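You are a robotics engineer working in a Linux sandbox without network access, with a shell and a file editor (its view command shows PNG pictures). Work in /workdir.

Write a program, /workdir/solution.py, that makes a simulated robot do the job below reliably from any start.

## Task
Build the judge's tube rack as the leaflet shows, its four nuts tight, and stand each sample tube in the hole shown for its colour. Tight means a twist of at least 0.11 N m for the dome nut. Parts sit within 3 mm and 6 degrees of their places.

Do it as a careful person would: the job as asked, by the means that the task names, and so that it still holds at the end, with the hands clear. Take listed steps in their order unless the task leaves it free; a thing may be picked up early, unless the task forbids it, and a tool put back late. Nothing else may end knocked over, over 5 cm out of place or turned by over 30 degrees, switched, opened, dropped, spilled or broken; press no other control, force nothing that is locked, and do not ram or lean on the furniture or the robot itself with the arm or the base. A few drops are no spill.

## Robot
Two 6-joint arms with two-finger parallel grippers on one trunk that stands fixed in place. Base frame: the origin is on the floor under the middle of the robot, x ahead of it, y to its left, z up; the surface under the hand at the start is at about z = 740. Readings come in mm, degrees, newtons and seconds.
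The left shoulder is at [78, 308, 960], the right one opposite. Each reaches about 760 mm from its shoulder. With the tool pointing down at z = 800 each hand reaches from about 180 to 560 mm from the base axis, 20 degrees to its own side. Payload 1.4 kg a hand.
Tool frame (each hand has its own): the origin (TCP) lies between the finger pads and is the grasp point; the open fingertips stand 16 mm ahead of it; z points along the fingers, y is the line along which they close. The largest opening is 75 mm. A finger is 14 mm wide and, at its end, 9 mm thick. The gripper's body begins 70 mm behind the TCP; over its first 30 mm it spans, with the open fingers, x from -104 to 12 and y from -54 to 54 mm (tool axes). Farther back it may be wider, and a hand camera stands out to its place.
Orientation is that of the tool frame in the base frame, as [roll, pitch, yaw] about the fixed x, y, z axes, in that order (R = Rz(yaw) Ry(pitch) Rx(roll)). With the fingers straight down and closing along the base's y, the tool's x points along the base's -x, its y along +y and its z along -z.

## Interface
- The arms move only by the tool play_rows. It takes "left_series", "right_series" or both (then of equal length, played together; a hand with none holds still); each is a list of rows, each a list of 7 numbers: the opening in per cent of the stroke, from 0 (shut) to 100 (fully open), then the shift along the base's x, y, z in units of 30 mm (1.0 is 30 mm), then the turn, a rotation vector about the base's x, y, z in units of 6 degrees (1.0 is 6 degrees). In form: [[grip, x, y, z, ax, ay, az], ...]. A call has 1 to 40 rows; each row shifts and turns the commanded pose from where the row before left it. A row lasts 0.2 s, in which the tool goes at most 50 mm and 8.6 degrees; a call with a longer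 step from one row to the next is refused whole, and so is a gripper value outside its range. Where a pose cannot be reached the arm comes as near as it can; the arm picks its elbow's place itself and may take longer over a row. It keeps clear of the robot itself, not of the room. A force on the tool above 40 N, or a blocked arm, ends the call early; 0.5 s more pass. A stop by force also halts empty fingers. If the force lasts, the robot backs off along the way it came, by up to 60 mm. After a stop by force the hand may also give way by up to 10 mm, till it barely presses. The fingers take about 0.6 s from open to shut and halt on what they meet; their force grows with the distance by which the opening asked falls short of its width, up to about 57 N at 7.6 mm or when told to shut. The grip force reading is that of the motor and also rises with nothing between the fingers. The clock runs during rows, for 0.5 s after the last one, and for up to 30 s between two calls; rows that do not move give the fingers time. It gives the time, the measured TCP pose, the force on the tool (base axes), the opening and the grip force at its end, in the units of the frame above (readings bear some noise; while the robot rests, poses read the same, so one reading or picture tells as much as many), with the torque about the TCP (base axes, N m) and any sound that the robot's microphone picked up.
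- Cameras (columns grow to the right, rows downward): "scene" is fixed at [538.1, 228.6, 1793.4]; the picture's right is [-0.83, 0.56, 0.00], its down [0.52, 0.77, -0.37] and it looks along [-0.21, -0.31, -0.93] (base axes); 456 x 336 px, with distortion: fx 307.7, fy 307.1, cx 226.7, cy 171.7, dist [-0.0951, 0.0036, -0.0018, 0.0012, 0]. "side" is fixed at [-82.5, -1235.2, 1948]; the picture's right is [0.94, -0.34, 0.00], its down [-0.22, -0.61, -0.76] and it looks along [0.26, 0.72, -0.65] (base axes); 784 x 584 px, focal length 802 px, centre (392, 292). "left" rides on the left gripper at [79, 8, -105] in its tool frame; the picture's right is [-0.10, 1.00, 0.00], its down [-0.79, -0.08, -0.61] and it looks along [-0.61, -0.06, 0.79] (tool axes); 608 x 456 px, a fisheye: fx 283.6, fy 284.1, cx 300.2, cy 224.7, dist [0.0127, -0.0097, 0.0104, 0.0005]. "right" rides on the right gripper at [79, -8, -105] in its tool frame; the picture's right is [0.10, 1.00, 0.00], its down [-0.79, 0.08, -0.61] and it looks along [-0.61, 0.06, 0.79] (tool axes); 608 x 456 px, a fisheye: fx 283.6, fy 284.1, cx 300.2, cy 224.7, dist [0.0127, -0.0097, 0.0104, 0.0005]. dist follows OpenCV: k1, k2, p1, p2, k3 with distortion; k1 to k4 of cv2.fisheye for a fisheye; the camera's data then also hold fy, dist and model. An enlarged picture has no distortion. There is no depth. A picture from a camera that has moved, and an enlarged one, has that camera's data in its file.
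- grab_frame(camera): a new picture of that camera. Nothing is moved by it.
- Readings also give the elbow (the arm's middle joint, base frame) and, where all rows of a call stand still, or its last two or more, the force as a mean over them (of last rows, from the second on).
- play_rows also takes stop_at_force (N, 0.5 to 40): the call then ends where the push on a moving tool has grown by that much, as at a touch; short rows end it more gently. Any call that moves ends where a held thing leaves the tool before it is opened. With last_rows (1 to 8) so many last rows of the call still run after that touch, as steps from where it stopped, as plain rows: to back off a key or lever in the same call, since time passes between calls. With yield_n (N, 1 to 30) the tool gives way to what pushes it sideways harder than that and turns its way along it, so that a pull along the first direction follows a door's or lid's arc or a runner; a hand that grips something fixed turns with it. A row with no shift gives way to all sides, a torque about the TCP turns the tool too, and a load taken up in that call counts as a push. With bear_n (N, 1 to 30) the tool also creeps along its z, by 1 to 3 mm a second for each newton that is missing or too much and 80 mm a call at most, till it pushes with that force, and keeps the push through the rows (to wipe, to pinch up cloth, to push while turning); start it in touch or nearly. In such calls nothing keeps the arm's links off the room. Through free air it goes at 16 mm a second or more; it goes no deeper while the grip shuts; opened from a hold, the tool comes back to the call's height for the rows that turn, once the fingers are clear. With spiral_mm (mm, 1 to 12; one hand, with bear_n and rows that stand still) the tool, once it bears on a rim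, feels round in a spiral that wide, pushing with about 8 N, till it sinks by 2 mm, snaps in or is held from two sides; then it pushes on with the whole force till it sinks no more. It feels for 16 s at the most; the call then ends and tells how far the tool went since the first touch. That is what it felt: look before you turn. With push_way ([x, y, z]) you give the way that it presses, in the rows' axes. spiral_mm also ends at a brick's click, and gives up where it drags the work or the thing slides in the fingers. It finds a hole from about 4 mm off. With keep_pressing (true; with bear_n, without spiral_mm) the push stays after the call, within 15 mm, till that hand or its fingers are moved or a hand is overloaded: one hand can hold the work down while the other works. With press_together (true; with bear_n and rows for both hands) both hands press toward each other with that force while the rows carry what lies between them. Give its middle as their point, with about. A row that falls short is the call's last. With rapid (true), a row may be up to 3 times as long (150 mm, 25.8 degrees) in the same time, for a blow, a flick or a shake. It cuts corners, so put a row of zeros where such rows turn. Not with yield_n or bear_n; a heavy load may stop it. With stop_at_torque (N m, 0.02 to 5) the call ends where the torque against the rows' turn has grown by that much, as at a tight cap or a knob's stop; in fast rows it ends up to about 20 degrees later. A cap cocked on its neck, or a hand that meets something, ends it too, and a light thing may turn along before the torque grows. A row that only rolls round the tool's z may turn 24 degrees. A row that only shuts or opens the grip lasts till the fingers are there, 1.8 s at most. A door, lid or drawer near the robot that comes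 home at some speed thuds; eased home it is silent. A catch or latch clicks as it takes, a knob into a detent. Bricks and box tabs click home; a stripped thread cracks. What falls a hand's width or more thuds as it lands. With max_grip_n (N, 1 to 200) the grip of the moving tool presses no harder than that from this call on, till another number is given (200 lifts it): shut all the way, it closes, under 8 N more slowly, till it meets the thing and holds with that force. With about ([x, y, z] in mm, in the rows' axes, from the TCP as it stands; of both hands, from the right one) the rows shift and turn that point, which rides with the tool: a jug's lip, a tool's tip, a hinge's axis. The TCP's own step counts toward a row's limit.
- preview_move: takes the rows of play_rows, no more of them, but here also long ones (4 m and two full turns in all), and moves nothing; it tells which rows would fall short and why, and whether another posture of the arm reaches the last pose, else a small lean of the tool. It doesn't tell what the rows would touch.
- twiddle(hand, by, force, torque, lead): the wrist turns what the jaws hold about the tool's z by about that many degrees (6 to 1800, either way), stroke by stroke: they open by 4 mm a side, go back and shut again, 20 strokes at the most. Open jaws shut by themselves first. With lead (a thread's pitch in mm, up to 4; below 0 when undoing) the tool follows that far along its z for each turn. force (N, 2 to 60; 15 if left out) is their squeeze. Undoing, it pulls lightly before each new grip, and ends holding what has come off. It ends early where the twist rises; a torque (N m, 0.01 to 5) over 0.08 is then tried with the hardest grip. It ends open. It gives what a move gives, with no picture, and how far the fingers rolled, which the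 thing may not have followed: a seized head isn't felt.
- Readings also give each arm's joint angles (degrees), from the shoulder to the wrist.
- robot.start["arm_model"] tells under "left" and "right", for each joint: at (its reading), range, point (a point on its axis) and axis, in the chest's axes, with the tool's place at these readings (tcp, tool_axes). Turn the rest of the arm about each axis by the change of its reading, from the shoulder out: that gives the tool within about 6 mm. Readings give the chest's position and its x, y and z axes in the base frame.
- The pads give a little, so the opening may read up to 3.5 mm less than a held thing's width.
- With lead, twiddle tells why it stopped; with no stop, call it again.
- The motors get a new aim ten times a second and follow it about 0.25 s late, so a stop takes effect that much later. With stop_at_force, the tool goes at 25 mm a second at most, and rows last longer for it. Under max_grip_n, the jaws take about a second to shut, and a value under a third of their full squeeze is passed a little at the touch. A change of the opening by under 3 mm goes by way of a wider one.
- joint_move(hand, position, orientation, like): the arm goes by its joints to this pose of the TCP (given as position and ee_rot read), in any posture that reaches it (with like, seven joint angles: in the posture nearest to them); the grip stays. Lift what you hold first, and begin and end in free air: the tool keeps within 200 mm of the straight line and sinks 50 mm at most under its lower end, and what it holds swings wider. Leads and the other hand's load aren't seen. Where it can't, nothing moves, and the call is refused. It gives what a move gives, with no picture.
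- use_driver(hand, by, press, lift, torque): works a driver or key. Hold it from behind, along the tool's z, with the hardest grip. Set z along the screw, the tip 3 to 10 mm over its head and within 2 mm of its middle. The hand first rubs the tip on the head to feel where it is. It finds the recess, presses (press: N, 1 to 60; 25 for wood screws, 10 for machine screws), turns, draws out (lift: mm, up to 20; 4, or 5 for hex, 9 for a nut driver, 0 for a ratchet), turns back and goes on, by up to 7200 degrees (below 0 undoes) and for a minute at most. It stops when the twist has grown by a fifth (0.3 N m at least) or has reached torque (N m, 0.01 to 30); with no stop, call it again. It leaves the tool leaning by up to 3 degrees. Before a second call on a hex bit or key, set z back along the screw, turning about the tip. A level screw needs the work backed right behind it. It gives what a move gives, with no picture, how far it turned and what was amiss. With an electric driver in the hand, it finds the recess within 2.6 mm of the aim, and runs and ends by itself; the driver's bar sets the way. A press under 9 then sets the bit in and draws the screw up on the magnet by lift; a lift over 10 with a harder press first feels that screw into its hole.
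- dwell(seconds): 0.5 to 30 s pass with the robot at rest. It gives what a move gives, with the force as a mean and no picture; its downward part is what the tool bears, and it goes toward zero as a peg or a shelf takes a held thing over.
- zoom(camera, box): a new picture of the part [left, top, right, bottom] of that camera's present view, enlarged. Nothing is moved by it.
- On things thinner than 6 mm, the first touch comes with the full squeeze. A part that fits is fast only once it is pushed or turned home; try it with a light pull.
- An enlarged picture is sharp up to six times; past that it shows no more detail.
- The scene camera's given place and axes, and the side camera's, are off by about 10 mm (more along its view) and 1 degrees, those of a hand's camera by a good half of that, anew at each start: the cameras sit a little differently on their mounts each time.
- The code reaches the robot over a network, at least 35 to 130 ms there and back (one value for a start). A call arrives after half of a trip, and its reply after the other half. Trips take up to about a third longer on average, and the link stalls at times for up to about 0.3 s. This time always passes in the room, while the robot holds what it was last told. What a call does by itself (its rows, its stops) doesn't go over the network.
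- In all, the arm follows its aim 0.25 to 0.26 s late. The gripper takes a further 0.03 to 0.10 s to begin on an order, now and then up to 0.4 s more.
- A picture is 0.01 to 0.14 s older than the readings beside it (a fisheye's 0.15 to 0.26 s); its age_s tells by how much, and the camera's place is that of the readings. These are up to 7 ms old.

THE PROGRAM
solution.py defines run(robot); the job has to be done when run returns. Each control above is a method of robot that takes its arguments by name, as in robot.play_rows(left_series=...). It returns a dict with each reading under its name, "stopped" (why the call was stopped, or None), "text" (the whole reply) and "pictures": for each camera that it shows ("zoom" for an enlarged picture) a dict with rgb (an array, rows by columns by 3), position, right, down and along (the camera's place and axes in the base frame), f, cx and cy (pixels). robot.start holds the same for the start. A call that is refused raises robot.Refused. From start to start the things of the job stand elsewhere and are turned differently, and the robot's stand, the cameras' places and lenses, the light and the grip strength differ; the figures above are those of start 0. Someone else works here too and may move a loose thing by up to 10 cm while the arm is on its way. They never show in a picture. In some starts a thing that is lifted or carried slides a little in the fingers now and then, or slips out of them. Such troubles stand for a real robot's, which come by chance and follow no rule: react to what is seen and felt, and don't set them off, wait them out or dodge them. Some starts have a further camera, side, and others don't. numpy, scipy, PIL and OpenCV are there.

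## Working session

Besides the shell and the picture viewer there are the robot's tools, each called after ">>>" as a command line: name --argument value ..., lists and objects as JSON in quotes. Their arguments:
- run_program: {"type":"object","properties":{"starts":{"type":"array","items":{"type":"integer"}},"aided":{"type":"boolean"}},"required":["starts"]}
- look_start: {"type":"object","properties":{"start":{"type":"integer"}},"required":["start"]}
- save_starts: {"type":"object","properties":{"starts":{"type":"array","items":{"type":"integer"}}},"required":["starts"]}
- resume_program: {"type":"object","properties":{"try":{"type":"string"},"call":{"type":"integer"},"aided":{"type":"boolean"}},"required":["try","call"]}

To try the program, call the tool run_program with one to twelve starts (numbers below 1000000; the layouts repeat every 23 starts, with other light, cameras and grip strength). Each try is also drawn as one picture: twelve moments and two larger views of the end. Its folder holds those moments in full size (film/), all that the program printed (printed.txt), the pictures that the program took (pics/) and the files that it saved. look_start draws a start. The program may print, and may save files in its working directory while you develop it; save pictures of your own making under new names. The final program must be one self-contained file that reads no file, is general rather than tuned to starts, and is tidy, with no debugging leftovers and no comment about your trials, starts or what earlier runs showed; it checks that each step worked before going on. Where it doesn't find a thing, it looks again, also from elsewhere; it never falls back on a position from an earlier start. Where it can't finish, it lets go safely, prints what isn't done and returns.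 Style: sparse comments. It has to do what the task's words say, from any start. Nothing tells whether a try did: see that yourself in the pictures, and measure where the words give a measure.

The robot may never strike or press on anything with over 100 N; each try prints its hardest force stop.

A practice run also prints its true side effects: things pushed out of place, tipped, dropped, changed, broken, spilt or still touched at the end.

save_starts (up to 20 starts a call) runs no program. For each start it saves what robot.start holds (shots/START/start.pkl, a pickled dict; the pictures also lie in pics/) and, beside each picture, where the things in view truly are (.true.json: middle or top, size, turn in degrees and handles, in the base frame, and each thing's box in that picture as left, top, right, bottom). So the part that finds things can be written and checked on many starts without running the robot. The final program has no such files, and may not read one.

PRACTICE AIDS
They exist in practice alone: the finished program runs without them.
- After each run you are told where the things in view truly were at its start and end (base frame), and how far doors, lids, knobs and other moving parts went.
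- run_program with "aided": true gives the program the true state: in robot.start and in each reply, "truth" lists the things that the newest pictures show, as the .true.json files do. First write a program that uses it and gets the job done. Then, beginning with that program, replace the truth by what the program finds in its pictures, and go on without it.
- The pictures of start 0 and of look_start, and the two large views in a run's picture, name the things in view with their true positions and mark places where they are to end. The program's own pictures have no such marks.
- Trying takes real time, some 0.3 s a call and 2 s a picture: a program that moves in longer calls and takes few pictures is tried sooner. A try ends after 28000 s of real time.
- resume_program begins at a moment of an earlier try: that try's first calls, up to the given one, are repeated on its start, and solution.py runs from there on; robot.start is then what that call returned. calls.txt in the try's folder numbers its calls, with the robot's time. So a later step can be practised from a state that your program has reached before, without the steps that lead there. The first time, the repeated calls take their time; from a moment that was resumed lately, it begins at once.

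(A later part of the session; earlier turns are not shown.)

```bash
cd /workdir && cat src/a_geom.py src/b_vision.py
```

```text
"""Builds the tube rack and stands the sample tubes in it as the leaflet shows.

Lengths are in mm, angles in radians, poses are 4x4 matrices in the base frame.
"""
import copy
import itertools

import cv2
import numpy as np
from numpy.linalg import inv, norm
from scipy.spatial.transform import Rotation

DEG = np.pi / 180
EX, EY, EZ = np.eye(3)
TABLE = 740.0
MAP_X, MAP_Y = (160, 880), (-620, 682)
SIZES = {"short": (14, 6), "long": (38, 6), "nut": (19, 7.7), "tube": (112, 8.3)}
COUNTS = {"base": 1, "plate": 2, "short": 4, "long": 4, "nut": 4, "tube": 6}


# ---------------------------------------------------------------- geometry

def turn(vector):
    return cv2.Rodrigues(np.array(vector, float))[0]


def turn_vector(R):
    return Rotation.from_matrix(R[:3, :3]).as_rotvec()


def frame(p=(0, 0, 0), R=None):
    M = np.eye(4)
    M[:3, 3] = p
    if R is not None:
        M[:3, :3] = R
    return M


def flat(p, yaw=0.0):
    return frame(p, turn(EZ * yaw))


def step(x):
    return frame(x[:3], turn(x[3:]))


def unstep(M):
    return np.r_[M[:3, 3], turn_vector(M)]


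def apply(M, P):
    return np.asarray(P, float) @ M[:3, :3].T + M[:3, 3]


def shifted(M, d):
    return frame(M[:3, 3] + d, M[:3, :3])


def yaw_of(M):
    return np.arctan2(M[1, 0], M[0, 0])


def wrap(a, period=2 * np.pi):
    return (a + period / 2) % period - period / 2


def unit(v):
    return v / np.maximum(norm(v, axis=-1, keepdims=True), 1e-9)


def cross(a, b):
    a, b = np.asarray(a), np.asarray(b)
    return a[..., [1, 2, 0]] * b[..., [2, 0, 1]] - a[..., [2, 0, 1]] * b[..., [1, 2, 0]]


def adjoint(M):
    A = np.zeros((6, 6))
    A[:3, :3] = A[3:, 3:] = M[:3, :3]
    A[:3, 3:] = cross(M[:3, 3], M[:3, :3].T).T
    return A


def facing(heading, lean=0.0, roll=0.0):
    """Tool axes for fingers that point down and lean toward a heading, away from their camera."""
    return turn(EZ * heading) @ turn(EY * (np.pi - lean)) @ turn(EZ * roll)


def grid(*axes):
    return np.stack(np.meshgrid(*axes, indexing="ij"), -1).reshape(-1, len(axes))


# ---------------------------------------------------------------- kinematics

LINKS = np.array([(0, 0, 0), (20, 0, 0), (0, 0, 264), (-60, 0, 245), (0, 0, 74), (0, 0, 35)], float)
AXES = (2, 1, 1, 1, 0, 2)
TCP = np.array([44, 0, 131.3])
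LOWER = np.array([-140, -88, 2, -88, -88, -118]) * DEG
UPPER = np.array([140, 118, 175, 88, 88, 118]) * DEG
STRAIGHT = np.arctan2(60, 245)
LINK_WEIGHTS = np.array([0, 1.4, 1.0, 0.45, 0.4, 0.7]) * 9.81e-3
LINK_CENTRES = np.array([(0, 0, 0), (0, 0, 132), (-50, 0, 125), (-10, 0, 55), (0, 0, 10), (10, 0, 45)], float)


def chain(root, q, flaws=None):
    """The frames of the six joints and of the tool."""
    M, frames = frame(root), []
    for j in range(6):
        M = M @ (frame(LINKS[j]) if flaws is None else flaws[j]) @ frame(R=turn(np.eye(3)[AXES[j]] * q[j]))
        frames.append(M)
    return frames + [M @ frame(TCP)]


def joints_for(root, M):
    """Joint angles of the ideal arm, elbow up, and by how much the pose is out of its reach."""
    R = M[:3, :3]
    wrist = M[:3, 3] - R @ (TCP + LINKS[5]) - root
    swing = np.arctan2(wrist[1], wrist[0])
    A = turn(-EZ * swing) @ R
    pitch = np.arctan2(A[0, 2], A[2, 2]) % (2 * np.pi)
    out, up = np.hypot(*wrist[:2]) - 20 - 74 * np.sin(pitch), wrist[2] - 74 * np.cos(pitch)
    upper, fore, span = 264, norm(LINKS[3]), np.hypot(out, up)
    bend = np.arccos(np.clip((span ** 2 - upper ** 2 - fore ** 2) / (2 * upper * fore), -1, 1))
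    lift = np.arctan2(out, up) - np.arctan2(fore * np.sin(bend), upper + fore * np.cos(bend))
    q = [swing, lift, bend + STRAIGHT, pitch - lift - bend - STRAIGHT,
         -np.arcsin(np.clip(A[1, 2], -1, 1)), np.arctan2(A[1, 0], A[1, 1])]
    return np.array(q), span - upper - fore


def gravity_torques(frames):
    centres = np.array([apply(F, c) for F, c in zip(frames, LINK_CENTRES)])
    return np.array([cross(LINK_WEIGHTS[j:] @ (centres[j:] - frames[j][:3, 3]), -EZ) @ frames[j][:3, AXES[j]]
                     for j in range(6)])


class ArmModel:
    """Where tool and camera truly are for given joint readings.

    The parameters are a small displacement of each joint and of the camera, and for each joint
    its sag, two terms of uneven gearing and its play.
    """

    def __init__(self, root, mount):
        self.root, self.nominal_mount = root, mount
        flaws = np.tile([0.4, 0.4, 0.4, 0.1 * DEG, 0.1 * DEG, 0.1 * DEG], (6, 1))
        flaws[0, :5] = 3, 3, 3, 0.5 * DEG, 0.5 * DEG
        flaws[range(6), 3 + np.array(AXES)] = np.array([1, 1.5, 1.5, 2.5, 2.5, 3]) * DEG
        bends = np.array([[0, 0.1, 0.15, 0.4, 0.6, 0.6], [0.2] * 6, [0.2] * 6, [0.05] * 6]) * DEG
        self.spread = np.r_[flaws.ravel(), 3, 3, 6.5, [0.37 * DEG] * 3, bends.ravel()]
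        self.usual = np.r_[np.zeros(60), [-0.07 * DEG] * 6]
        self.set(np.zeros(66))

    def set(self, scaled):
        self.scaled = scaled
        x = self.usual + scaled * self.spread
        self.flaws = [frame(LINKS[j]) @ step(x[6 * j:6 * j + 6]) for j in range(6)]
        self.offsets = x[:36].reshape(6, 6)[range(6), 3 + np.array(AXES)]
        self.mount = self.nominal_mount @ step(x[36:42])
        self.bends = x[42:].reshape(4, 6)

    def causes(self, q, slack):
        return np.array([gravity_torques(chain(self.root, q)), np.sin(2 * q), np.cos(2 * q), slack])

    def frames(self, q, causes):
        return chain(self.root, q + np.sum(self.bends * causes, 0), self.flaws)

    def tool(self, q, slack):
        return self.frames(q, self.causes(q, slack))[6]

    def camera(self, q, causes):
        """The camera's pose, and its motion in its own axes for each scaled parameter."""
        frames = self.frames(q, causes)
        pose = frames[6] @ self.mount
        back = inv(pose)
        before = [frame(self.root)] + frames[:5]
        blocks = [adjoint(back @ F @ flaw) for F, flaw in zip(before, self.flaws)]
        about = np.array([A[:, 3 + axis] for A, axis in zip(blocks, AXES)]).T
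        return pose, np.hstack(blocks + [np.eye(6)] + [about * c for c in causes]) * self.spread

    def guess(self, M):
        q, short = joints_for(self.root, M)
        return q - self.offsets, short

    def solve(self, M, slack, q=None):
        """The joint readings that bring the tool to a pose, or None."""
        q = self.guess(M)[0] if q is None else q.copy()
        q[2] = max(q[2], STRAIGHT + 8 * DEG)
        causes = self.causes(q, slack)
        weights = np.array([1, 1, 1, 200, 200, 200])
        for attempt in range(10):
            frames = self.frames(q, causes)
            back = inv(frames[6])
            error = unstep(back @ M) * weights
            if norm(error) < 0.05:
                return q
            J = np.array([adjoint(back @ F)[:, 3 + axis] * weights for F, axis in zip(frames, AXES)]).T
            q = q + np.clip(np.linalg.solve(J.T @ J + 4 * np.eye(6), J.T @ error), -0.3, 0.3)
            if attempt < 2:
                causes = self.causes(q, slack)
        return None


def joint_room(q):
    """The least angle left to a joint's end or to the straightened elbow."""
    return min((q - LOWER).min(), (UPPER - q).min(), q[2] - STRAIGHT - 3 * DEG)


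# ---------------------------------------------------------------- pictures

def sample(image, uv):
    points = uv.reshape(-1, uv.shape[-2], 2).astype(np.float32)
    values = [cv2.remap(image, points[i:i + 30000], None, cv2.INTER_LINEAR, borderMode=cv2.BORDER_REPLICATE)
              for i in range(0, len(points), 30000)]
    return np.concatenate(values).reshape(uv.shape[:-1] + image.shape[2:])


def camera_pose(data):
    U, _, V = np.linalg.svd(np.c_[data["right"], data["down"], data["along"]])
    return frame(data["position"], U @ V)


class Picture:
    def __init__(self, data):
        self.rgb = data["rgb"]
        self.grey = self.rgb.astype(np.float32).mean(2)
        self.size = np.array(self.grey.shape[::-1])
        self.focal = np.array([data["f"], data.get("fy", data["f"])])
        self.centre = np.array([data["cx"], data["cy"]])
        self.lens = np.r_[data["dist"][::-1], 1] if data.get("model") == "fisheye" else None
        self.pose = camera_pose(data)
        self.last_slopes = (None, None)
        self.free = np.zeros(self.grey.shape, np.uint8)
        self.free[3:-3, 3:-3] = 1
        if self.lens is not None:
            self.free &= cv2.circle(np.zeros_like(self.free), np.int32(self.centre), 300, 1, -1)

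    def pixels(self, P):
        """Pixels of points given in the camera's axes."""
        if self.lens is None:
            return P[..., :2] / np.maximum(P[..., 2:], 1) * self.focal + self.centre
        r = np.maximum(np.hypot(P[..., 0], P[..., 1]), 1e-9)
        angle = np.arctan2(r, P[..., 2])
        return P[..., :2] * (angle * np.polyval(self.lens, angle ** 2) / r)[..., None] * self.focal + self.centre

    def project(self, P):
        return self.pixels(apply(inv(self.pose), P))

    def rays(self, uv):
        x = (np.asarray(uv, float) - self.centre) / self.focal
        if self.lens is None:
            local = unit(np.concatenate([x, np.ones_like(x[..., :1])], -1))
        else:
            r = angle = np.maximum(norm(x, axis=-1, keepdims=True), 1e-9)
            for _ in range(5):
                angle = r / np.polyval(self.lens, angle ** 2)
            local = np.concatenate([x * np.sin(angle) / r, np.cos(angle)], -1)
        return local @ self.pose[:3, :3].T

    def at_height(self, uv, z):
        rays = self.rays(uv)
        return self.pose[:3, 3] + rays * (z - self.pose[2, 3]) / np.minimum(rays[..., 2:], -1e-3)

    def shows(self, uv):
        u = np.clip(np.round(uv), 0, self.size - 1).astype(int)
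        return self.free[u[..., 1], u[..., 0]] > 0

    def scale(self, point):
        """Pixels to the millimetre at a point."""
        d = point - self.pose[:3, 3]
        return self.focal[0] / (norm(d) if self.lens is not None else max(d @ self.pose[:3, 2], 1))

    def hide(self, points):
        uv = np.clip(self.project(points), -5000, 5000)
        cv2.fillConvexPoly(self.free, cv2.convexHull(np.int32(np.round(uv))), 0)

    def in_colour(self):
        """The same picture, dark where it is colourful."""
        twin = copy.copy(self)
        red, green, blue = cv2.split(self.rgb)
        twin.grey = 255 - np.float32(cv2.max(cv2.max(red, green), blue) - cv2.min(cv2.min(red, green), blue))
        twin.last_slopes = (None, None)
        return twin

    def slopes(self, blur):
        """Directions of the brightness gradient, shortened where it is weak."""
        if self.last_slopes[0] != blur:
            soft = cv2.GaussianBlur(self.grey, (0, 0), blur)
            across, down = [cv2.Sobel(soft, cv2.CV_32F, i, 1 - i, scale=blur * 2.5 / 8) for i in (1, 0)]
            length = np.sqrt(across ** 2 + down ** 2 + 16)
            self.last_slopes = blur, cv2.merge([across / length, down / length])
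        return self.last_slopes[1]


# ---------------------------------------------------------------- outlines
# An outline gives, for the camera's place in the thing's axes, one row for each point of a visible
# edge: the point, the edge's direction, the way outward, and +1 / -1 / 0 for brighter / darker /
# either on that side.

def edge(points, along, outward, sign=0):
    points = np.asarray(points, float).reshape(-1, 3)
    rows = np.empty((len(points), 10))
    rows[:, :3], rows[:, 3:6], rows[:, 6:9], rows[:, 9] = points, along, outward, sign
    return rows


def line_edge(a, b, outward, sign=0, spacing=3.0):
    a, b = np.array(a, float), np.array(b, float)
    n = max(2, round(norm(b - a) / spacing))
    return edge(a + np.outer((np.arange(n) + 0.5) / n, b - a), unit(b - a), outward, sign)


def circle_edge(centre, radius, count, sign=0):
    a = (np.arange(count) + 0.5) * 2 * np.pi / count
    out = np.c_[np.cos(a), np.sin(a), 0 * a]
    return edge(centre + out * abs(radius), cross(EZ, out), out * np.sign(radius), sign)


def faces_camera(rows, camera):
    return np.sum((camera - rows[:, :3]) * rows[:, 6:9], 1) > 0


def rectangle_edge(x, y, z, sign, spacing=3.0):
    return np.vstack([line_edge((s * x, 1 - y, z), (s * x, y - 1, z), s * EX, sign, spacing) for s in (1, -1)]
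                     + [line_edge((1 - x, s * y, z), (x - 1, s * y, z), s * EY, sign, spacing) for s in (1, -1)])


def slab_outline(rows, camera, thickness):
    rows = rows.copy()
    rows[faces_camera(rows, camera), 2] -= thickness
    return rows


def side_edges(camera, centre, radius, low, high, sign=0, spacing=1.5):
    """The two sides of an upright cylinder."""
    d = (camera - centre) * (1, 1, 0)
    if norm(d) < 1.5 * radius:
        return np.zeros((0, 10))
    spread = np.arccos(radius / norm(d))
    outs = [turn(EZ * s * spread) @ unit(d) for s in (1, -1)]
    return np.vstack([line_edge(centre + radius * out + EZ * low, centre + radius * out + EZ * high, out, sign, spacing)
                      for out in outs])


def ball_edge(camera, centre, radius, count):
    view = unit(camera - centre)
    across = unit(cross(view, EZ + 1e-3 * EX))
    rows = circle_edge(np.zeros(3), radius, count)
    rows[:, :9] = (rows[:, :9].reshape(-1, 3) @ [across, cross(view, across), view]).reshape(-1, 9)
    rows[:, :3] += centre
    return rows


RODS = grid((-63.0, 63.0), (-19.0, 19.0), (0.0,))
HOLES = grid((-32.0, 0.0, 32.0), (-14.5, 14.5), (0.0,))
PEGS = grid((-50.0, 0.0), (-75.0, -25.0, 25.0, 75.0), (0.0,))
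BOARD_TOP, BASE_TOP, PLATE_TOP, ROD_TIP = TABLE + 8, TABLE + 11, TABLE + 18, 68.0
SLAB = rectangle_edge(74, 29, 0, 1)
PLATE = np.vstack([SLAB] + [circle_edge(c, -9, 16, 1) for c in HOLES] + [circle_edge(c, -3.25, 8, 1) for c in RODS])
FINGER = np.array([(8.47, 15.64, -35.65), (7.72, 6.88, -12.58), (6.69, 2.73, 16.08), (5.68, 0.22, 16.47),
                   (-6.44, -0.19, 14.01), (-36.08, 1.0, -21.25)])


def board_outline(camera):
    return rectangle_edge(75, 100, 0, 1, 5)


def cap_outline(camera):
    rows = [side_edges(camera, np.zeros(3), 8.5, 99, 111, 1)]
    for z, end_shows in ((98, camera[2] < 98), (112, camera[2] > 112)):
        rim = circle_edge(EZ * z, 8.5, 28, 1)
        rows.append(rim[faces_camera(rim, camera) != end_shows])
    return np.vstack(rows)


def plate_outline(camera):
    return slab_outline(PLATE, camera, 4)


def label_outline(camera):
    rows = line_edge((-29, -29, -2), (29, -29, -2), EY, -1, 2)
    if camera[1] > -29:
        rows[:, 2] = 0
    return rows


def base_outline(camera):
    rim = slab_outline(SLAB, camera, 8)
    rim = rim[(rim[:, 1] > -28) | (abs(rim[:, 0]) > 42)]
    rods = [side_edges(camera, c, 2.45, 2, ROD_TIP - 2, 0, 6) for c in RODS]
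    return np.vstack([rim, label_outline(camera)] + rods)


def spacer_outline(camera, length):
    rows = [side_edges(camera, np.zeros(3), 6, 1, length - 1, 0, length / 9)]
    for z, end_shows in ((0, camera[2] < -10), (length, camera[2] > length + 10)):
        rim = circle_edge(EZ * z, 5.6 if end_shows else 6, 24)
        rows += [rim, circle_edge(EZ * z, -3.8, 14)] if end_shows else [rim[faces_camera(rim, camera)]]
    return np.vstack(rows)


def nut_outline(camera):
    corners = np.array([turn(EZ * a * DEG)[:, 0] for a in range(0, 360, 60)]) * 8.85
    outs = unit(corners + np.roll(corners, -1, 0))
    shows, rows = outs @ camera > 7.7, []
    for i, (a, b) in enumerate(zip(corners, np.roll(corners, -1, 0))):
        rows += [line_edge(a + EZ * z, b + EZ * z, outs[i], 0, 1.8)
                 for z, end_shows in ((0, camera[2] < 0), (10.5, camera[2] > 10.5)) if end_shows or shows[i]]
        if shows[i] or shows[i - 1]:
            rows.append(line_edge(a + EZ, a + EZ * 9.5, unit(a), 0, 2.5))
    rows, centre = np.vstack(rows), EZ * 12
    rays, to_dome = unit(camera - rows[:, :3]), centre - rows[:, :3]
    rows = rows[(np.sum(to_dome * rays, 1) < 0) | (norm(cross(to_dome, rays), axis=1) > 7.1)]
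    dome = ball_edge(camera, centre, 7.1, 30)
    return np.vstack([rows, dome[dome[:, 2] > 11]])


def finger_outline(opening):
    rows = []
    for s in (1, -1):
        corners = (FINGER + (0, opening / 2, 0)) * (1, s, 1)
        for a, b, outward, spacing in zip(corners, corners[1:], (EY * s, EY * s, EZ, -EY * s, -EY * s), (3, 3, 1.3, 3, 4)):
            rows.append(line_edge(a + 0.1 * (b - a), b + 0.1 * (a - b), outward, 1, spacing))
    return np.vstack(rows)


OUTLINES = {"board": board_outline, "base": base_outline, "plate": plate_outline, "nut": nut_outline, "tube": cap_outline,
            "slab": lambda camera: slab_outline(SLAB, camera, 5),
            "short": lambda camera: spacer_outline(camera, 14), "long": lambda camera: spacer_outline(camera, 38)}


# ---------------------------------------------------------------- fitting outlines to a picture

def lay_over(picture, pose, rows):
    """Pixels and outward pixel normals of an outline's points."""
    M = inv(picture.pose) @ pose
    uv, ahead, out = picture.pixels(apply(M, rows[:, :3] + 0.05 * np.array([0 * rows[:, :3], rows[:, 3:6], rows[:, 6:9]])))
    normals = unit((ahead - uv)[:, ::-1] * (1, -1))
    return uv, normals * np.where(np.sum(normals * (out - uv), 1) < 0, -1, 1)[:, None]


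def seen_from(picture, pose, outline):
    return outline(apply(inv(pose), picture.pose[:3, 3]))


def agreement(slopes, uv, normals, signs):
    g = sample(slopes, uv)
    across = np.sum(g * normals, -1)
    along = abs(g[..., 0] * normals[:, 1] - g[..., 1] * normals[:, 0])
    return np.where(signs == 0, abs(across), across * signs) - 0.7 * along


def support(picture, pose, outline, blur=1.0):
    """How well the picture's edges bear an outline out (1 at best), and the share of it that is in view."""
    rows = seen_from(picture, pose, outline)
    uv, normals = lay_over(picture, pose, rows)
    shown = picture.shows(uv)
    if shown.sum() < 8:
        return 0.0, 0.0
    near = uv + normals * np.array([-0.6, 0, 0.6])[:, None, None] * blur
    return agreement(picture.slopes(blur), near, normals, rows[:, 9]).max(0)[shown].mean(), shown.mean()


def slide(picture, poses, outline, reach, blur):
    """The best of some poses once shifted across the view by up to reach (mm), and its score."""
    best = (-1.0, poses[0])
    for pose in poses:
        rows = seen_from(picture, pose, outline)
        rows = rows[::max(1, len(rows) // 90)]
        uv, normals = lay_over(picture, pose, rows)
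        n = int(reach * picture.scale(pose[:3, 3]) / blur / 1.3) + 1
        shifts = grid(*[np.arange(-n, n + 1) * blur * 1.3] * 2)
        moved = uv + shifts[:, None]
        scores = np.mean(agreement(picture.slopes(blur), moved, normals, rows[:, 9]) * picture.shows(moved), 1)
        if scores.max() > best[0]:
            middle = apply(pose, rows[:, :3].mean(0))
            ray = picture.rays(picture.project(middle) + shifts[scores.argmax()])
            best = (scores.max(), shifted(pose, picture.pose[:3, 3] + ray * norm(middle - picture.pose[:3, 3]) - middle))
    return best[1], best[0]


def find_edges(picture, uv, normals, signs, window):
    s = np.arange(-window - 1.5, window + 1.51, 0.5)
    line = uv[:, None] + normals[:, None] * s[:, None]
    sideways = normals[:, None, ::-1] * (1, -1)
    profile = sum(sample(picture.grey, line + sideways * k) for k in (-1, 0, 1)) / 3
    rise = profile[:, 3:] - profile[:, :-3]
    rise = np.where(signs[:, None] == 0, abs(rise), rise * signs[:, None])
    s = (s[3:] + s[:-3]) / 2
    left, here, right = rise[:, :-2], rise[:, 1:-1], rise[:, 2:]
    peaks = np.where((here >= left) & (here > right), np.sqrt(np.maximum(here, 0)), 0) * np.exp(-(s[1:-1] / window) ** 2)
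    pick = (np.arange(len(uv)), peaks.argmax(1))
    left, here, right = left[pick], here[pick], right[pick]
    offset = s[1:-1][pick[1]] + 0.25 * (left - right) / np.minimum(left - 2 * here + right, -1e-6)
    strength = np.where(peaks[pick] > 0, here ** 2 / (here ** 2 + 25), 0)
    return np.where(strength > 0, offset, 0), strength * picture.shows(uv)


def fit(picture, pose, outline, spread, window, expected=None):
    """Draws an outline onto the picture's edges.

    spread tells how far each of the pose's six freedoms (own axes) may stray from the expected pose.
    Returns the pose and what the picture alone tells about these freedoms, as an information matrix.
    """
    expected = pose if expected is None else expected
    prior = 1 / np.maximum(np.array(spread, float) * (1, 1, 1, DEG, DEG, DEG), 1e-5) ** 2
    least = 1.6 if picture.lens is not None else 2.2
    information = np.zeros((6, 6))
    for window in np.geomspace(max(window, least), least, 5):
        rows = seen_from(picture, pose, outline)
        uv, normals = lay_over(picture, pose, rows)
        offsets, strength = find_edges(picture, uv, normals, rows[:, 9], window)
        P = rows[:, :3]
        nudged = picture.pixels(apply(inv(picture.pose) @ pose, P + 0.05 * np.eye(3)[:, None]))
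        gradient = np.sum((nudged - uv) * normals, -1).T / 0.05
        J = np.hstack([gradient, cross(P, gradient)])
        strayed, x = unstep(inv(expected) @ pose), np.zeros(6)
        for width in (window, window / 2, window / 3, window / 3):
            weights = strength / (1 + ((offsets - J @ x) / width) ** 2) ** 2 / (0.45 * window) ** 2
            information = J.T @ (J * weights[:, None])
            x = np.linalg.solve(information + np.diag(prior), J.T @ (weights * offsets) - prior * strayed)
        pose = pose @ step(x)
    return pose, information
```

```bash
cd /workdir && cat src/c_hand.py src/d_room.py
```

```text
# ---------------------------------------------------------------- moving one arm

STROKE = 75.0


class Trouble(Exception):
    """A step did not work as planned."""


def between(A, B, t):
    return frame(A[:3, 3] + (B[:3, 3] - A[:3, 3]) * t, turn(turn_vector(B[:3, :3] @ A[:3, :3].T) * t) @ A[:3, :3])


def apart(A, B):
    return norm(A[:3, 3] - B[:3, 3]), norm(turn_vector(A[:3, :3].T @ B[:3, :3]))


def eased(count):
    """Shares of a way, for rows that set off and arrive gently."""
    steps = np.minimum(1, np.minimum(np.arange(1, count + 3) / 2, np.arange(count + 2, 0, -1) / 3))
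    return np.cumsum(steps) / steps.sum()


class Hand:
    def __init__(self, robot, name):
        self.robot, self.name = robot, name
        self.side = 1 if name == "left" else -1
        self.root = np.array([60.0, 300 * self.side, 960])
        mount = frame((79.2, 7.7 * self.side, -104.7), turn(EZ * (90 + 5.6 * self.side) * DEG) @ turn(-EX * 37.75 * DEG))
        self.model = ArmModel(self.root, mount)
        self.slack = np.zeros(6)
        self.grip = STROKE
        self.read(robot.start)
        self.aim = self.reading

    def read(self, reply):
        def value(key):
            return np.array(reply[f"{self.name}_{key}"], float)
        self.reply = reply
        self.reading = frame(value("position"), Rotation.from_euler("xyz", value("ee_rot"), degrees=True).as_matrix())
        self.q = joints_for(self.root, self.reading)[0]
        self.opening, self.force = float(value("opening")), value("contact_force")

    @property
    def tool(self):
        return self.model.tool(self.q, self.slack)

    def joints(self, M):
        q = self.model.solve(M, self.slack)
        if q is None or joint_room(q) < 0:
            raise Trouble("a pose is out of reach")
        return q

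    def as_read(self, q):
        return chain(self.root, q)[6]

    def rows(self, poses):
        return {self.name + "_series": [
            [float(v) for v in (100 * self.grip / STROKE, *(B[:3, 3] - A[:3, 3]) / 30,
                                *turn_vector(B[:3, :3] @ A[:3, :3].T) / (6 * DEG))]
            for A, B in zip([self.aim] + poses, poses)]}

    def play(self, poses, still=0, **options):
        """Plays commanded poses, given as they would be read. Returns why the arm stopped, if it did."""
        poses = poses + [poses[-1] if poses else self.aim] * still
        for first in range(0, len(poses), 40):
            batch = poses[first:first + 40]
            self.read(self.robot.play_rows(**self.rows(batch), **options))
            for moved in np.diff([joints_for(self.root, M)[0] for M in [self.aim] + batch], axis=0):
                self.slack = np.clip(self.slack + moved / (0.25 * DEG), -1, 1)
            stopped = self.reply["stopped"] or ("out of reach" if "out of reach" in self.reply["text"] else None)
            self.aim = self.reading if stopped or options.keys() & {"bear_n", "yield_n"} else batch[-1]
            if stopped:
                return stopped
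        return None

    def route(self, waypoints, pace):
        """Commanded poses that lead through joint angles."""
        corners = [joints_for(self.root, self.aim)[0]] + list(waypoints)
        poses = []
        for a, b in zip(corners, corners[1:]):
            trial = [self.as_read(a + (b - a) * t) for t in np.linspace(0, 1, 9)]
            length, angle = 8 * np.max([apart(A, B) for A, B in zip(trial, trial[1:])], 0)
            if length > 0.5 or angle > 0.1 * DEG:
                count = int(max(length / pace, angle / min(8 * DEG, pace * 0.2 * DEG))) + 1
                poses += [self.as_read(a + (b - a) * t) for t in eased(count)]
        return poses

    def can_play(self, poses):
        sparse = poses[::-1][::len(poses) // 40 + 1][::-1]
        return not poses or "short" not in self.robot.preview_move(**self.rows(sparse))["text"]

    def swing(self, waypoints, pace=45.0, still=2):
        return self.play(self.route(waypoints, pace), still)

    def line(self, goal, pace, still, **options):
        length, angle = apart(self.aim, goal)
        count = int(max(length / pace, angle / min(8 * DEG, pace * 0.4 * DEG))) + 1
        shares = eased(count) if length > 6 else np.arange(1, count + 1) / count
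        return self.play([between(self.aim, goal, t) for t in shares], still, **options)

    def glide(self, M, pace=25.0, still=1, **options):
        """Moves straight to a true pose."""
        return self.line(self.as_read(self.joints(M)), pace, still, **options)

    def onward(self, M, pace=10.0, still=1, **options):
        """Moves straight to a true pose, keeping the lead that the command has over the arm."""
        goal = self.as_read(self.joints(M))
        ahead = frame(self.aim[:3, 3] + goal[:3, 3] - self.reading[:3, 3], goal[:3, :3] @ self.reading[:3, :3].T @ self.aim[:3, :3])
        return self.line(ahead, pace, still, **options)

    def feel(self, M, force=10):
        """Moves straight toward a pose till something is in the way. Returns the distance left."""
        left = np.inf
        while self.onward(M, 10, stop_at_force=force):
            before, left = left, apart(self.tool, M)[0]
            if before - left < 1.2:
                return left
        return 0.0

    def trim(self, M, tolerance=0.5, tries=3):
        for _ in range(tries):
            length, angle = apart(self.tool, M)
            if length < tolerance and angle < 0.5 * DEG:
                break
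            self.onward(M)

    def fingers(self, opening, force=None, still=2):
        self.grip = float(np.clip(opening, 0, STROKE))
        self.play([], still, **({} if force is None else {"max_grip_n": force}))

    def picture(self, data):
        picture = Picture(data)
        picture.q, picture.causes = self.q, self.model.causes(self.q, self.slack)
        picture.hand, picture.opening = self, self.opening
        picture.tool = self.tool
        picture.pose = picture.tool @ self.model.mount
        return picture

    def look(self):
        return self.picture(self.robot.grab_frame(camera=self.name)["pictures"][self.name])

    def zoom(self, uv, size):
        left, top = np.clip(np.round(uv - size / 2), 0, np.array([608, 456]) - size)
        box = [int(v) for v in (left, top, left + size, top + size)]
        return self.picture(self.robot.zoom(camera=self.name, box=box)["pictures"]["zoom"])


# ---------------------------------------------------------------- room to move

def box_points(low, high, spacing):
    points = grid(*[np.linspace(a, b, int((b - a) / spacing) + 2) for a, b in zip(low, high)])
    return points[np.any((points == low) | (points == high), 1)]


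def finger_points():
    rows = []
    for z in np.r_[16:-20:-2.5, -20:-70:-5]:
        back = np.interp(z, (-58, 14), (-104, -6.5))
        front = np.interp(z, (-70, -36, 16), (12, 8.5, 7))
        thick = np.interp(z, (-62, 16), (29, 6))
        rows.append(box_points((back, 0, z), (front, thick, z), 3.5 if z > -20 else 7))
    return np.unique(np.vstack(rows), axis=0)


FINGER_POINTS = finger_points()
CAMERA_POINTS = apply(frame((92, 0, -120), turn(-EY * 37.75 * DEG)), box_points((-12, -20, -12), (12, 20, 12), 5))
BODY_POINTS = np.vstack([box_points((-104, -54, -100), (12, 54, -70), 9), box_points((-80, -38, -170), (-8, 38, -100), 14),
                         box_points((-10, -12, -138), (80, 12, -118), 8), CAMERA_POINTS])
WRIST_POINTS = box_points((-100, -36, -30), (40, 36, 110), 18)
FOREARM_POINTS = box_points((-95, -42, 0), (-20, 42, 280), 22)


def hand_points(opening):
    finger = FINGER_POINTS + (0, opening / 2, 0)
    return np.vstack([finger, finger * (1, -1, 1)])


def arm_points(hand, q, opening, load=None):
    """Points on the fingers, and on the rest of hand and forearm with what the hand holds."""
    frames = hand.model.frames(q, np.zeros((4, 6)))
    rest = [apply(frames[6], BODY_POINTS), apply(frames[3], WRIST_POINTS), apply(frames[2], FOREARM_POINTS)]
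    if load is not None:
        rest.append(apply(frames[6], load))
    return apply(frames[6], hand_points(opening)), np.vstack(rest)


class Relief:
    """How high things stand over each spot of the table."""
    CELL, CORNER, SHAPE = 2.0, np.array([-120.0, -800.0]), (800, 600)

    def __init__(self):
        self.z = np.full(self.SHAPE, TABLE, np.float32)
        self.widened = {}
        self.block(grid((-100, 158), (-440, 440)), 900)

    def cells(self, points):
        return (np.asarray(points)[..., :2] - self.CORNER) / self.CELL

    def block(self, points, top):
        cover = np.zeros(self.SHAPE, np.uint8)
        cv2.fillConvexPoly(cover, cv2.convexHull(np.int32(np.round(self.cells(points) * 16))), 1, shift=4)
        np.maximum(self.z, np.float32(top), out=self.z, where=cover > 0)

    def post(self, centre, radius, top):
        self.block(circle_edge(np.r_[centre[:2], 0], radius, 16), top)

    def height(self, points, margin=0):
        if margin not in self.widened:
            n = 2 * round(margin / self.CELL) + 1
            self.widened[margin] = cv2.dilate(self.z, cv2.getStructuringElement(cv2.MORPH_ELLIPSE, (n, n)))
        i = np.clip(np.round(self.cells(points)), 0, np.array(self.SHAPE[::-1]) - 1).astype(int)
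        return self.widened[margin][i[..., 1], i[..., 0]]

    def headroom(self, points, margin):
        return np.min(points[:, 2] - self.height(points, margin))


MARGINS = (14, 6, 2, 0)


def clearance(hand, q, relief, opening, load=None):
    """The widest of the margins that the arm keeps to all around it, or -1."""
    fingers, rest = arm_points(hand, q, opening, load)
    if q[2] > 130 * DEG:
        local = apply(inv(chain(hand.root, q)[1]), rest[:len(BODY_POINTS)])
        if np.hypot(local[:, 0], local[:, 1]).min() < 58:
            return -1
    for margin in MARGINS:
        if relief.headroom(fingers, margin) > 0.5 + 0.8 * margin * (margin > 6) and \
                relief.headroom(rest, margin + 4 * (margin < 6)) > 3 + 0.8 * margin * (margin > 6):
            return margin
    return -1


def ways(hand, goal, relief, opening, load=None):
    """Yields lists of waypoints that lead clear to the goal's joint angles, the simplest first."""
    start, known = hand.q, {}
    ends = [(hand.as_read(q)[:3, 3], min(2, clearance(hand, q, relief, opening, load))) for q in (start, goal)]

    def free(a, b):
        key = (a.tobytes(), b.tobytes())
        if key not in known:
            count = int(abs(b - a) @ (500, 500, 400, 250, 200, 120) / 22) + 2
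            known[key] = all(roomy(a + (b - a) * t) for t in sorted(np.linspace(0, 1, count), key=lambda t: abs(t - 0.5)))
        return known[key]

    def roomy(q):
        tip = hand.as_read(q)[:3, 3]
        needed = min([MARGINS[0]] + [margin for place, margin in ends if norm(tip - place) < 45])
        return joint_room(q) > 0 and clearance(hand, q, relief, opening, load) >= needed

    def lifted(q, angle):
        return q - np.array([0, 1, -0.3, 0, 0, 0]) * angle * DEG

    lifts = sorted(itertools.product((0, 6, 12, 20, 32), repeat=2), key=lambda pair: sum(pair) + max(pair))
    tucked = np.array([0, -5, 105, 60, 0, 0]) * DEG
    for detour in (0, 1, 2):
        for first, last in lifts:
            a, b = lifted(start, first), lifted(goal, last)
            middle = [[], [(a + b) / 4 + np.r_[(a + b)[0] / 4, tucked[1:] / 2]],
                      [np.r_[a[0], tucked[1:]], np.r_[b[0], tucked[1:]]]][detour]
            path = [start, a] + middle + [b, goal]
            if all(free(p, q) for p, q in zip(path, path[1:])):
                yield path[1:]


def travel(hand, M, relief, load=None, pace=45.0):
    """Takes the hand through free air to a true pose."""
    for path in itertools.islice(ways(hand, hand.joints(M), relief, max(hand.grip, hand.opening), load), 6):
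        poses = hand.route(path, pace)
        if hand.can_play(poses):
            if hand.play(poses, 2):
                raise Trouble("the arm was stopped on its way")
            if apart(hand.aim, hand.reading)[0] > 6:
                hand.aim = hand.reading
            return
    raise Trouble("there is no clear way")
```

```bash
cd /workdir && cat src/e_calib.py src/f_find.py
```

```text
# ---------------------------------------------------------------- calibration

class Thing:
    def __init__(self, kind, pose):
        self.kind, self.pose = kind, pose

    @property
    def place(self):
        return self.pose[:3, 3]

    @property
    def outline(self):
        return OUTLINES[self.kind]

    def channel(self, picture):
        return picture.in_colour() if self.kind in ("board", "tube") else picture


def mask_hand(picture):
    """Marks the parts of a picture that the hand itself covers."""
    for s in (1, -1):
        finger = (FINGER_POINTS[::5] + (0, picture.opening / 2 - 1.5, 0)) * (1, s, 1)
        picture.hide(apply(picture.tool, finger))
    picture.hide(apply(picture.tool, box_points((-104, -54, -100), (16, 54, -62), 20)))
    return picture


def replace_camera(picture):
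    """Puts a picture where the arm's present model says that it was taken."""
    picture.tool = picture.hand.model.frames(picture.q, picture.causes)[6]
    picture.pose = picture.tool @ picture.hand.model.mount


def overhead(picture, z, cell):
    """A picture laid onto a level plane as a map (rows along x, columns along y), and where it shows that plane."""
    coarse = grid(np.arange(*MAP_X, 6) + 3, np.arange(*MAP_Y, 6) + 3, (z,)).reshape(np.ptp(MAP_X) // 6, -1, 3)
    uv = np.dstack([picture.project(coarse), norm(coarse - picture.pose[:3, 3], axis=2)]).astype(np.float32)
    uv = cv2.resize(uv, None, fx=6 / cell, fy=6 / cell)
    shown = cv2.remap(picture.free, uv[..., :2], None, cv2.INTER_NEAREST) & (uv[..., 2] < 560)
    return cv2.remap(picture.rgb, uv[..., :2], None, cv2.INTER_LINEAR), shown > 0


def on_map(cells, cell):
    return (np.asarray(cells) + 0.5) * cell + (MAP_X[0], MAP_Y[0])


def table_colour(picture):
    view, shown = overhead(picture, TABLE, 6)
    return np.median(view[shown], 0)


def rectangles(mask, cell, z):
    """Yields the pose (x along the longer side), length and width of each patch of a map."""
    mask = cv2.morphologyEx(cv2.morphologyEx(np.uint8(mask), cv2.MORPH_CLOSE, np.ones((3, 3))), cv2.MORPH_OPEN, np.ones((3, 3)))
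    for contour in cv2.findContours(mask, cv2.RETR_EXTERNAL, cv2.CHAIN_APPROX_SIMPLE)[0]:
        middle, sides, angle = cv2.minAreaRect(np.float32(on_map(contour[..., ::-1], cell)))
        if cv2.contourArea(contour) * cell ** 2 > 0.7 * sides[0] * sides[1]:
            yield flat((*middle, z), (angle + 90 * (sides[1] > sides[0])) * DEG), max(sides), min(sides)


def cork_coloured(view):
    red, green, blue = np.moveaxis(view.astype(np.float32), 2, 0)
    return (red > 1.3 * blue) & (red > green) & (green > 115)


def rough_landmarks(picture):
    """Yields what looks like the cork board or like a black slab of the rack, in a picture whose place is rough."""
    view, shown = overhead(picture, BASE_TOP, 3)
    view = view * 150.0 / table_colour(picture)
    for pose, length, width in rectangles(shown & cork_coloured(view), 3, BOARD_TOP):
        if 160 < length < 270 and 110 < width < 210:
            yield Thing("board", flat(pose[:3, 3], wrap(yaw_of(pose), 90 * DEG)))
    for pose, length, width in rectangles(shown & (view.mean(2) < 80), 3, PLATE_TOP - 2):
        if 115 < length < 200 and 42 < width < 100:
            yield Thing("slab", pose)


class Calibration:
    """Fits both arms' models, and the places of the base and the plates, to pictures of them."""

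    def __init__(self, hands):
        self.hands, self.marks, self.sightings = hands, [], []

    def add(self, picture, mark, pose, information, slack=1.0):
        """Notes a landmark, or with None the hand's own fingers, as fitted to a picture."""
        seen = inv(picture.pose) @ pose
        shake = np.diag(np.repeat([0.35, 0.07 * DEG] if mark else [0.1, 0.03 * DEG], 3)) @ adjoint(inv(seen)).T
        doubt = 2 * inv(information + np.diag([1e-4] * 3 + [1.0] * 3)) + shake.T @ shake
        self.sightings.append((picture, mark, seen, np.linalg.cholesky(inv(doubt)).T / slack))

    def solve(self, rounds):
        size = 132 + 3 * len(self.marks)
        for _ in range(rounds):
            scaled = np.concatenate([hand.model.scaled for hand in self.hands])
            H = np.diag(np.r_[np.ones(132), np.tile([1e-4, 1e-4, 1.0], len(self.marks))])
            g = np.r_[scaled, np.zeros(size - 132)]
            self.misfits, cameras = [], {}
            for picture, mark, seen, weights in self.sightings:
                model = picture.hand.model
                J, first = np.zeros((6, size)), 66 * self.hands.index(picture.hand)
                if mark is None:
                    expected, motion = inv(model.mount), np.eye(66)[36:42] * model.spread
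                else:
                    if picture not in cameras:
                        cameras[picture] = model.camera(picture.q, picture.causes)
                    camera, motion = cameras[picture]
                    expected, column = inv(camera) @ mark.pose, 132 + 3 * self.marks.index(mark)
                    J[:, column:column + 3] = np.eye(6)[:, [0, 1, 5]]
                J[:, first:first + 66] = -adjoint(inv(expected)) @ motion
                J, r = weights @ J, weights @ unstep(inv(seen) @ expected)
                self.misfits.append(norm(r))
                trust = 1 / max(1, norm(r) / 4)
                H += trust * J.T @ J
                g += trust * J.T @ r
            x, self.H = -np.linalg.solve(H, g), H
            for i, hand in enumerate(self.hands):
                hand.model.set(hand.model.scaled + x[66 * i:66 * i + 66])
            for mark, (dx, dy, spin) in zip(self.marks, x[132:].reshape(-1, 3)):
                mark.pose = mark.pose @ flat((dx, dy, 0), spin)

    def find_fingers(self, pictures):
        """Finds the open fingers in pictures whose background differs."""
        picture = copy.copy(pictures[0])
        picture.grey = np.percentile([p.grey for p in pictures], 75, axis=0).astype(np.float32)
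        picture.free, picture.pose = np.ones_like(picture.free), picture.hand.model.mount
        rows = finger_outline(np.mean([p.opening for p in pictures]))
        trials = [frame(picture.pose[:3, 2] * depth) for depth in range(-15, 16, 5)]
        pose, _ = slide(picture, trials, lambda camera: rows, 18, 1.5)
        self.add(picture, None, *fit(picture, pose, lambda camera: rows, (8, 8, 10, 0.5, 0.5, 0.5), 5))

    def rough_fit(self, picture):
        """Adds what one picture shows, to landmarks that are known or new."""
        replace_camera(picture)
        eye = picture.pose[:3, 3]
        for rough in rough_landmarks(picture):
            view = rough.channel(picture)
            trials = [shifted(rough.pose @ flat((0, 0, 0), a * DEG), (rough.place - eye) * k)
                      for a in (-5, 0, 5) for k in (-0.14, -0.07, 0, 0.07, 0.14)]
            pose = slide(view, trials, rough.outline, 12, 2)[0]
            for window in (12, 5):
                pose, information = fit(view, pose, rough.outline, (30, 30, 30, 5, 5, 6), window)
            score, share = support(view, pose, rough.outline)
            level = frame(eye, turn(cross(pose[:3, 2], EZ))) @ frame(-eye) @ pose
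            if score < 0.7 or share < 0.8 or pose[2, 2] < np.cos(11 * DEG) or abs(level[2, 3] - rough.place[2]) > 30:
                continue
            rough.pose = flat((*level[:2, 3], rough.place[2]), yaw_of(level))
            mark = next((m for m in self.marks if m.kind == rough.kind
                         and norm(m.place - rough.place) < (44 if m.kind == "slab" else 120)), rough)
            if mark is rough:
                self.marks.append(mark)
            half = flat((0, 0, 0), np.pi * (mark.pose[:3, 0] @ pose[:3, 0] < 0))
            self.add(picture, mark, pose @ half, adjoint(half).T @ information @ adjoint(half), 3 if mark.kind == "slab" else 1.5)
        self.solve(2)

    def begin(self, pictures):
        for hand in self.hands:
            self.find_fingers([p for p in pictures if p.hand is hand])
        self.solve(3)
        for picture in pictures:
            replace_camera(picture)
            mask_hand(picture)
        for picture in sorted(pictures, key=lambda p: p.pose[2, 2]):
            self.rough_fit(picture)
        self.settle(pictures)

    def settle(self, pictures):
        self.solve(4)
        for picture in pictures:
            replace_camera(picture)

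    def refine(self, pictures, marks, reach):
        """Fits anew to all that the pictures show of these landmarks, which are off by up to reach."""
        self.marks, self.sightings = list(marks), [s for s in self.sightings if s[1] is None]
        for picture in pictures:
            channels = {}
            for mark in marks:
                rows = seen_from(picture, mark.pose, mark.outline)
                if norm(mark.place - picture.pose[:3, 3]) > 500 or \
                        picture.shows(picture.project(apply(mark.pose, rows[:, :3]))).mean() < (0.5 if mark.kind == "board" else 0.8):
                    continue
                view = channels.setdefault(mark.kind, None) or mark.channel(picture)
                channels[mark.kind] = view
                pose = slide(view, [mark.pose], mark.outline, reach, 1.2)[0]
                pose, information = fit(view, pose, mark.outline, (reach, reach, reach, 1.5, 1.5, 2), 3)
                if support(view, pose, mark.outline)[0] > 0.5:
                    self.add(picture, mark, pose, information)
        self.settle(pictures)


# ---------------------------------------------------------------- finding things

CELL = 1.5
HUES = {"red": 0, "yellow": 50, "green": 112, "blue": 222}


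def mosaic(pictures, z):
    """The median of the pictures on a level plane, with the table at a grey of 150, and how many show each spot."""
    layers, count = [], 0
    for picture in pictures:
        view, shown = overhead(picture, z, CELL)
        view = cv2.multiply(view, (*150 / table_colour(picture), 0))
        view[~shown] = 255
        layers.append(view)
        count = count + shown
    layers = np.array(layers)
    layers.sort(0, kind="stable")
    return np.take_along_axis(layers, np.maximum(count - 1, 0)[None, ..., None] // 2, 0)[0] * (count > 0)[..., None], count


def map_values(view, points):
    return sample(view, ((np.asarray(points)[None, :, :2] - (MAP_X[0], MAP_Y[0])) / CELL - 0.5)[..., ::-1])[0]


def peaks(score, least, distance):
    """Yields the places of a map's peaks, the highest first."""
    score = score.copy()
    while score.max() > least:
        i, j = np.unravel_index(score.argmax(), score.shape)
        yield on_map((i, j), CELL), score[i, j]
        cv2.circle(score, (int(j), int(i)), round(distance / CELL), float(least), -1)


def find_board(view):
    for pose, length, width in rectangles(cork_coloured(view), CELL, BOARD_TOP):
        if abs(length - 200) < 25 and abs(width - 150) < 25:
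            return [Thing("board", flat(pose[:3, 3], wrap(yaw_of(pose) + 90 * DEG, np.pi)))]
    return []


def find_slabs(view, count):
    """The base, known by its white label, and the plates."""
    dark = np.clip((110 - view.max(2).astype(np.float32)) / 50, 0, 1) * (count > 1)
    offsets = grid(*[np.arange(-60, 61) * CELL] * 2, (0,))
    angles, scores = np.arange(0, 180, 5) * DEG, []
    for angle in angles:
        x, y, _ = abs(offsets @ turn(EZ * angle)).T
        inside, around = (x < 72) & (y < 27), (x < 88) & (y < 43) & ((x > 78) | (y > 33))
        scores.append(cv2.filter2D(dark, -1, np.float32(inside / inside.sum() - around / around.sum()).reshape(121, 121)))
    best, slabs = np.argmax(scores, 0).astype(np.float32), []
    for place, strength in itertools.islice(peaks(np.max(scores, 0), 0.6, 62), 3):
        print(round(strength,2),end=" ")
        pose = flat((*place, BASE_TOP), angles[round(best[tuple(np.int32((place - on_map((0, 0), CELL)) / CELL))])])
        label = grid(np.arange(-26, 27, 2), np.arange(-41, -31), (0,))
        whites = [np.percentile(map_values(view, apply(pose, label * s)).min(1), 60) for s in (1, -1)]
        slabs.append((max(whites), pose @ flat((0, 0, 0), np.pi * np.argmax(whites))))
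    return [Thing("base", pose) if white > 165 else Thing("plate", shifted(pose, EZ * (PLATE_TOP - BASE_TOP)))
            for white, pose in slabs]


def colour_maps(view):
    """For each cap colour, how surely each pixel has it."""
    hue, saturation, value = np.moveaxis(cv2.cvtColor(view.astype(np.float32), cv2.COLOR_RGB2HSV), 2, 0)
    strong = np.clip((saturation - 0.4) / 0.2, 0, 1) * (value > 45)
    return {name: strong * (abs(wrap(hue - HUES[name], 360)) < (10 if name == "yellow" else 15 if name == "red" else 35))
            for name in HUES}


def find_tubes(view, top):
    tubes = []
    for colour, likeness in colour_maps(view).items():
        score = cv2.GaussianBlur(likeness, (0, 0), 3.5 / CELL) - cv2.GaussianBlur(likeness, (0, 0), 14 / CELL)
        for place, strength in peaks(score, 0.3, 20):
            tubes.append(Thing("tube", frame((*place, top - 112))))
            tubes[-1].colour, tubes[-1].strength = colour, strength
    return tubes


def resting_poses(kind, lying):
    """The ways in which a small part can rest on the ground at the origin."""
    if not lying:
        return [flat((0, 0, 0), a * DEG) for a in (range(0, 60, 15) if kind == "nut" else (0,))]
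    length, radius = SIZES[kind]
    side = frame((-length / 2, 0, radius), turn(EY * 90 * DEG) @ turn(EZ * 30 * DEG))
    return [flat((0, 0, 0), a * DEG) @ side for a in range(0, 180 if kind in ("short", "long") else 360, 12)]


def vote(pictures, thing, reach):
    """Shifts a thing over the ground to where the pictures together bear it out best. Returns how well they do."""
    shifts, total = grid(*[np.arange(-reach, reach + 0.1, 1.25)] * 2, (0,)), []
    for picture in pictures:
        rows = seen_from(picture, thing.pose, thing.outline)
        uv, normals = lay_over(picture, thing.pose, rows)
        middle = apply(thing.pose, rows[:, :3].mean(0))
        moved = uv + (picture.project(middle + shifts) - picture.project(middle))[:, None]
        scores = agreement(picture.slopes(0.8), moved, normals, rows[:, 9]).mean(1)
        total.append((scores + cv2.dilate(scores.reshape(round(len(shifts) ** 0.5), -1), np.ones((3, 3))).ravel()) / 2)
    total = np.sort(total, 0)[len(total) // 4:].mean(0)
    thing.pose = shifted(thing.pose, shifts[total.argmax()])
    return total.max()


def best_views(pictures, point, count):
    around = point + grid((-14, 14), (-14, 14), (0, 30))
    showing = [p for p in pictures if p.shows(p.project(around)).all()]
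    return sorted(showing, key=lambda p: norm(p.pose[:3, 3] - point))[:count]


def dark_spots(view, allowed):
    grey = cv2.GaussianBlur(view.mean(2, dtype=np.float32), (0, 0), 1.0)
    around = cv2.morphologyEx(grey, cv2.MORPH_CLOSE, cv2.getStructuringElement(cv2.MORPH_ELLIPSE, (17, 17)))
    return peaks(cv2.GaussianBlur((around - grey) * allowed, (0, 0), 2.2), 4, 13)
```

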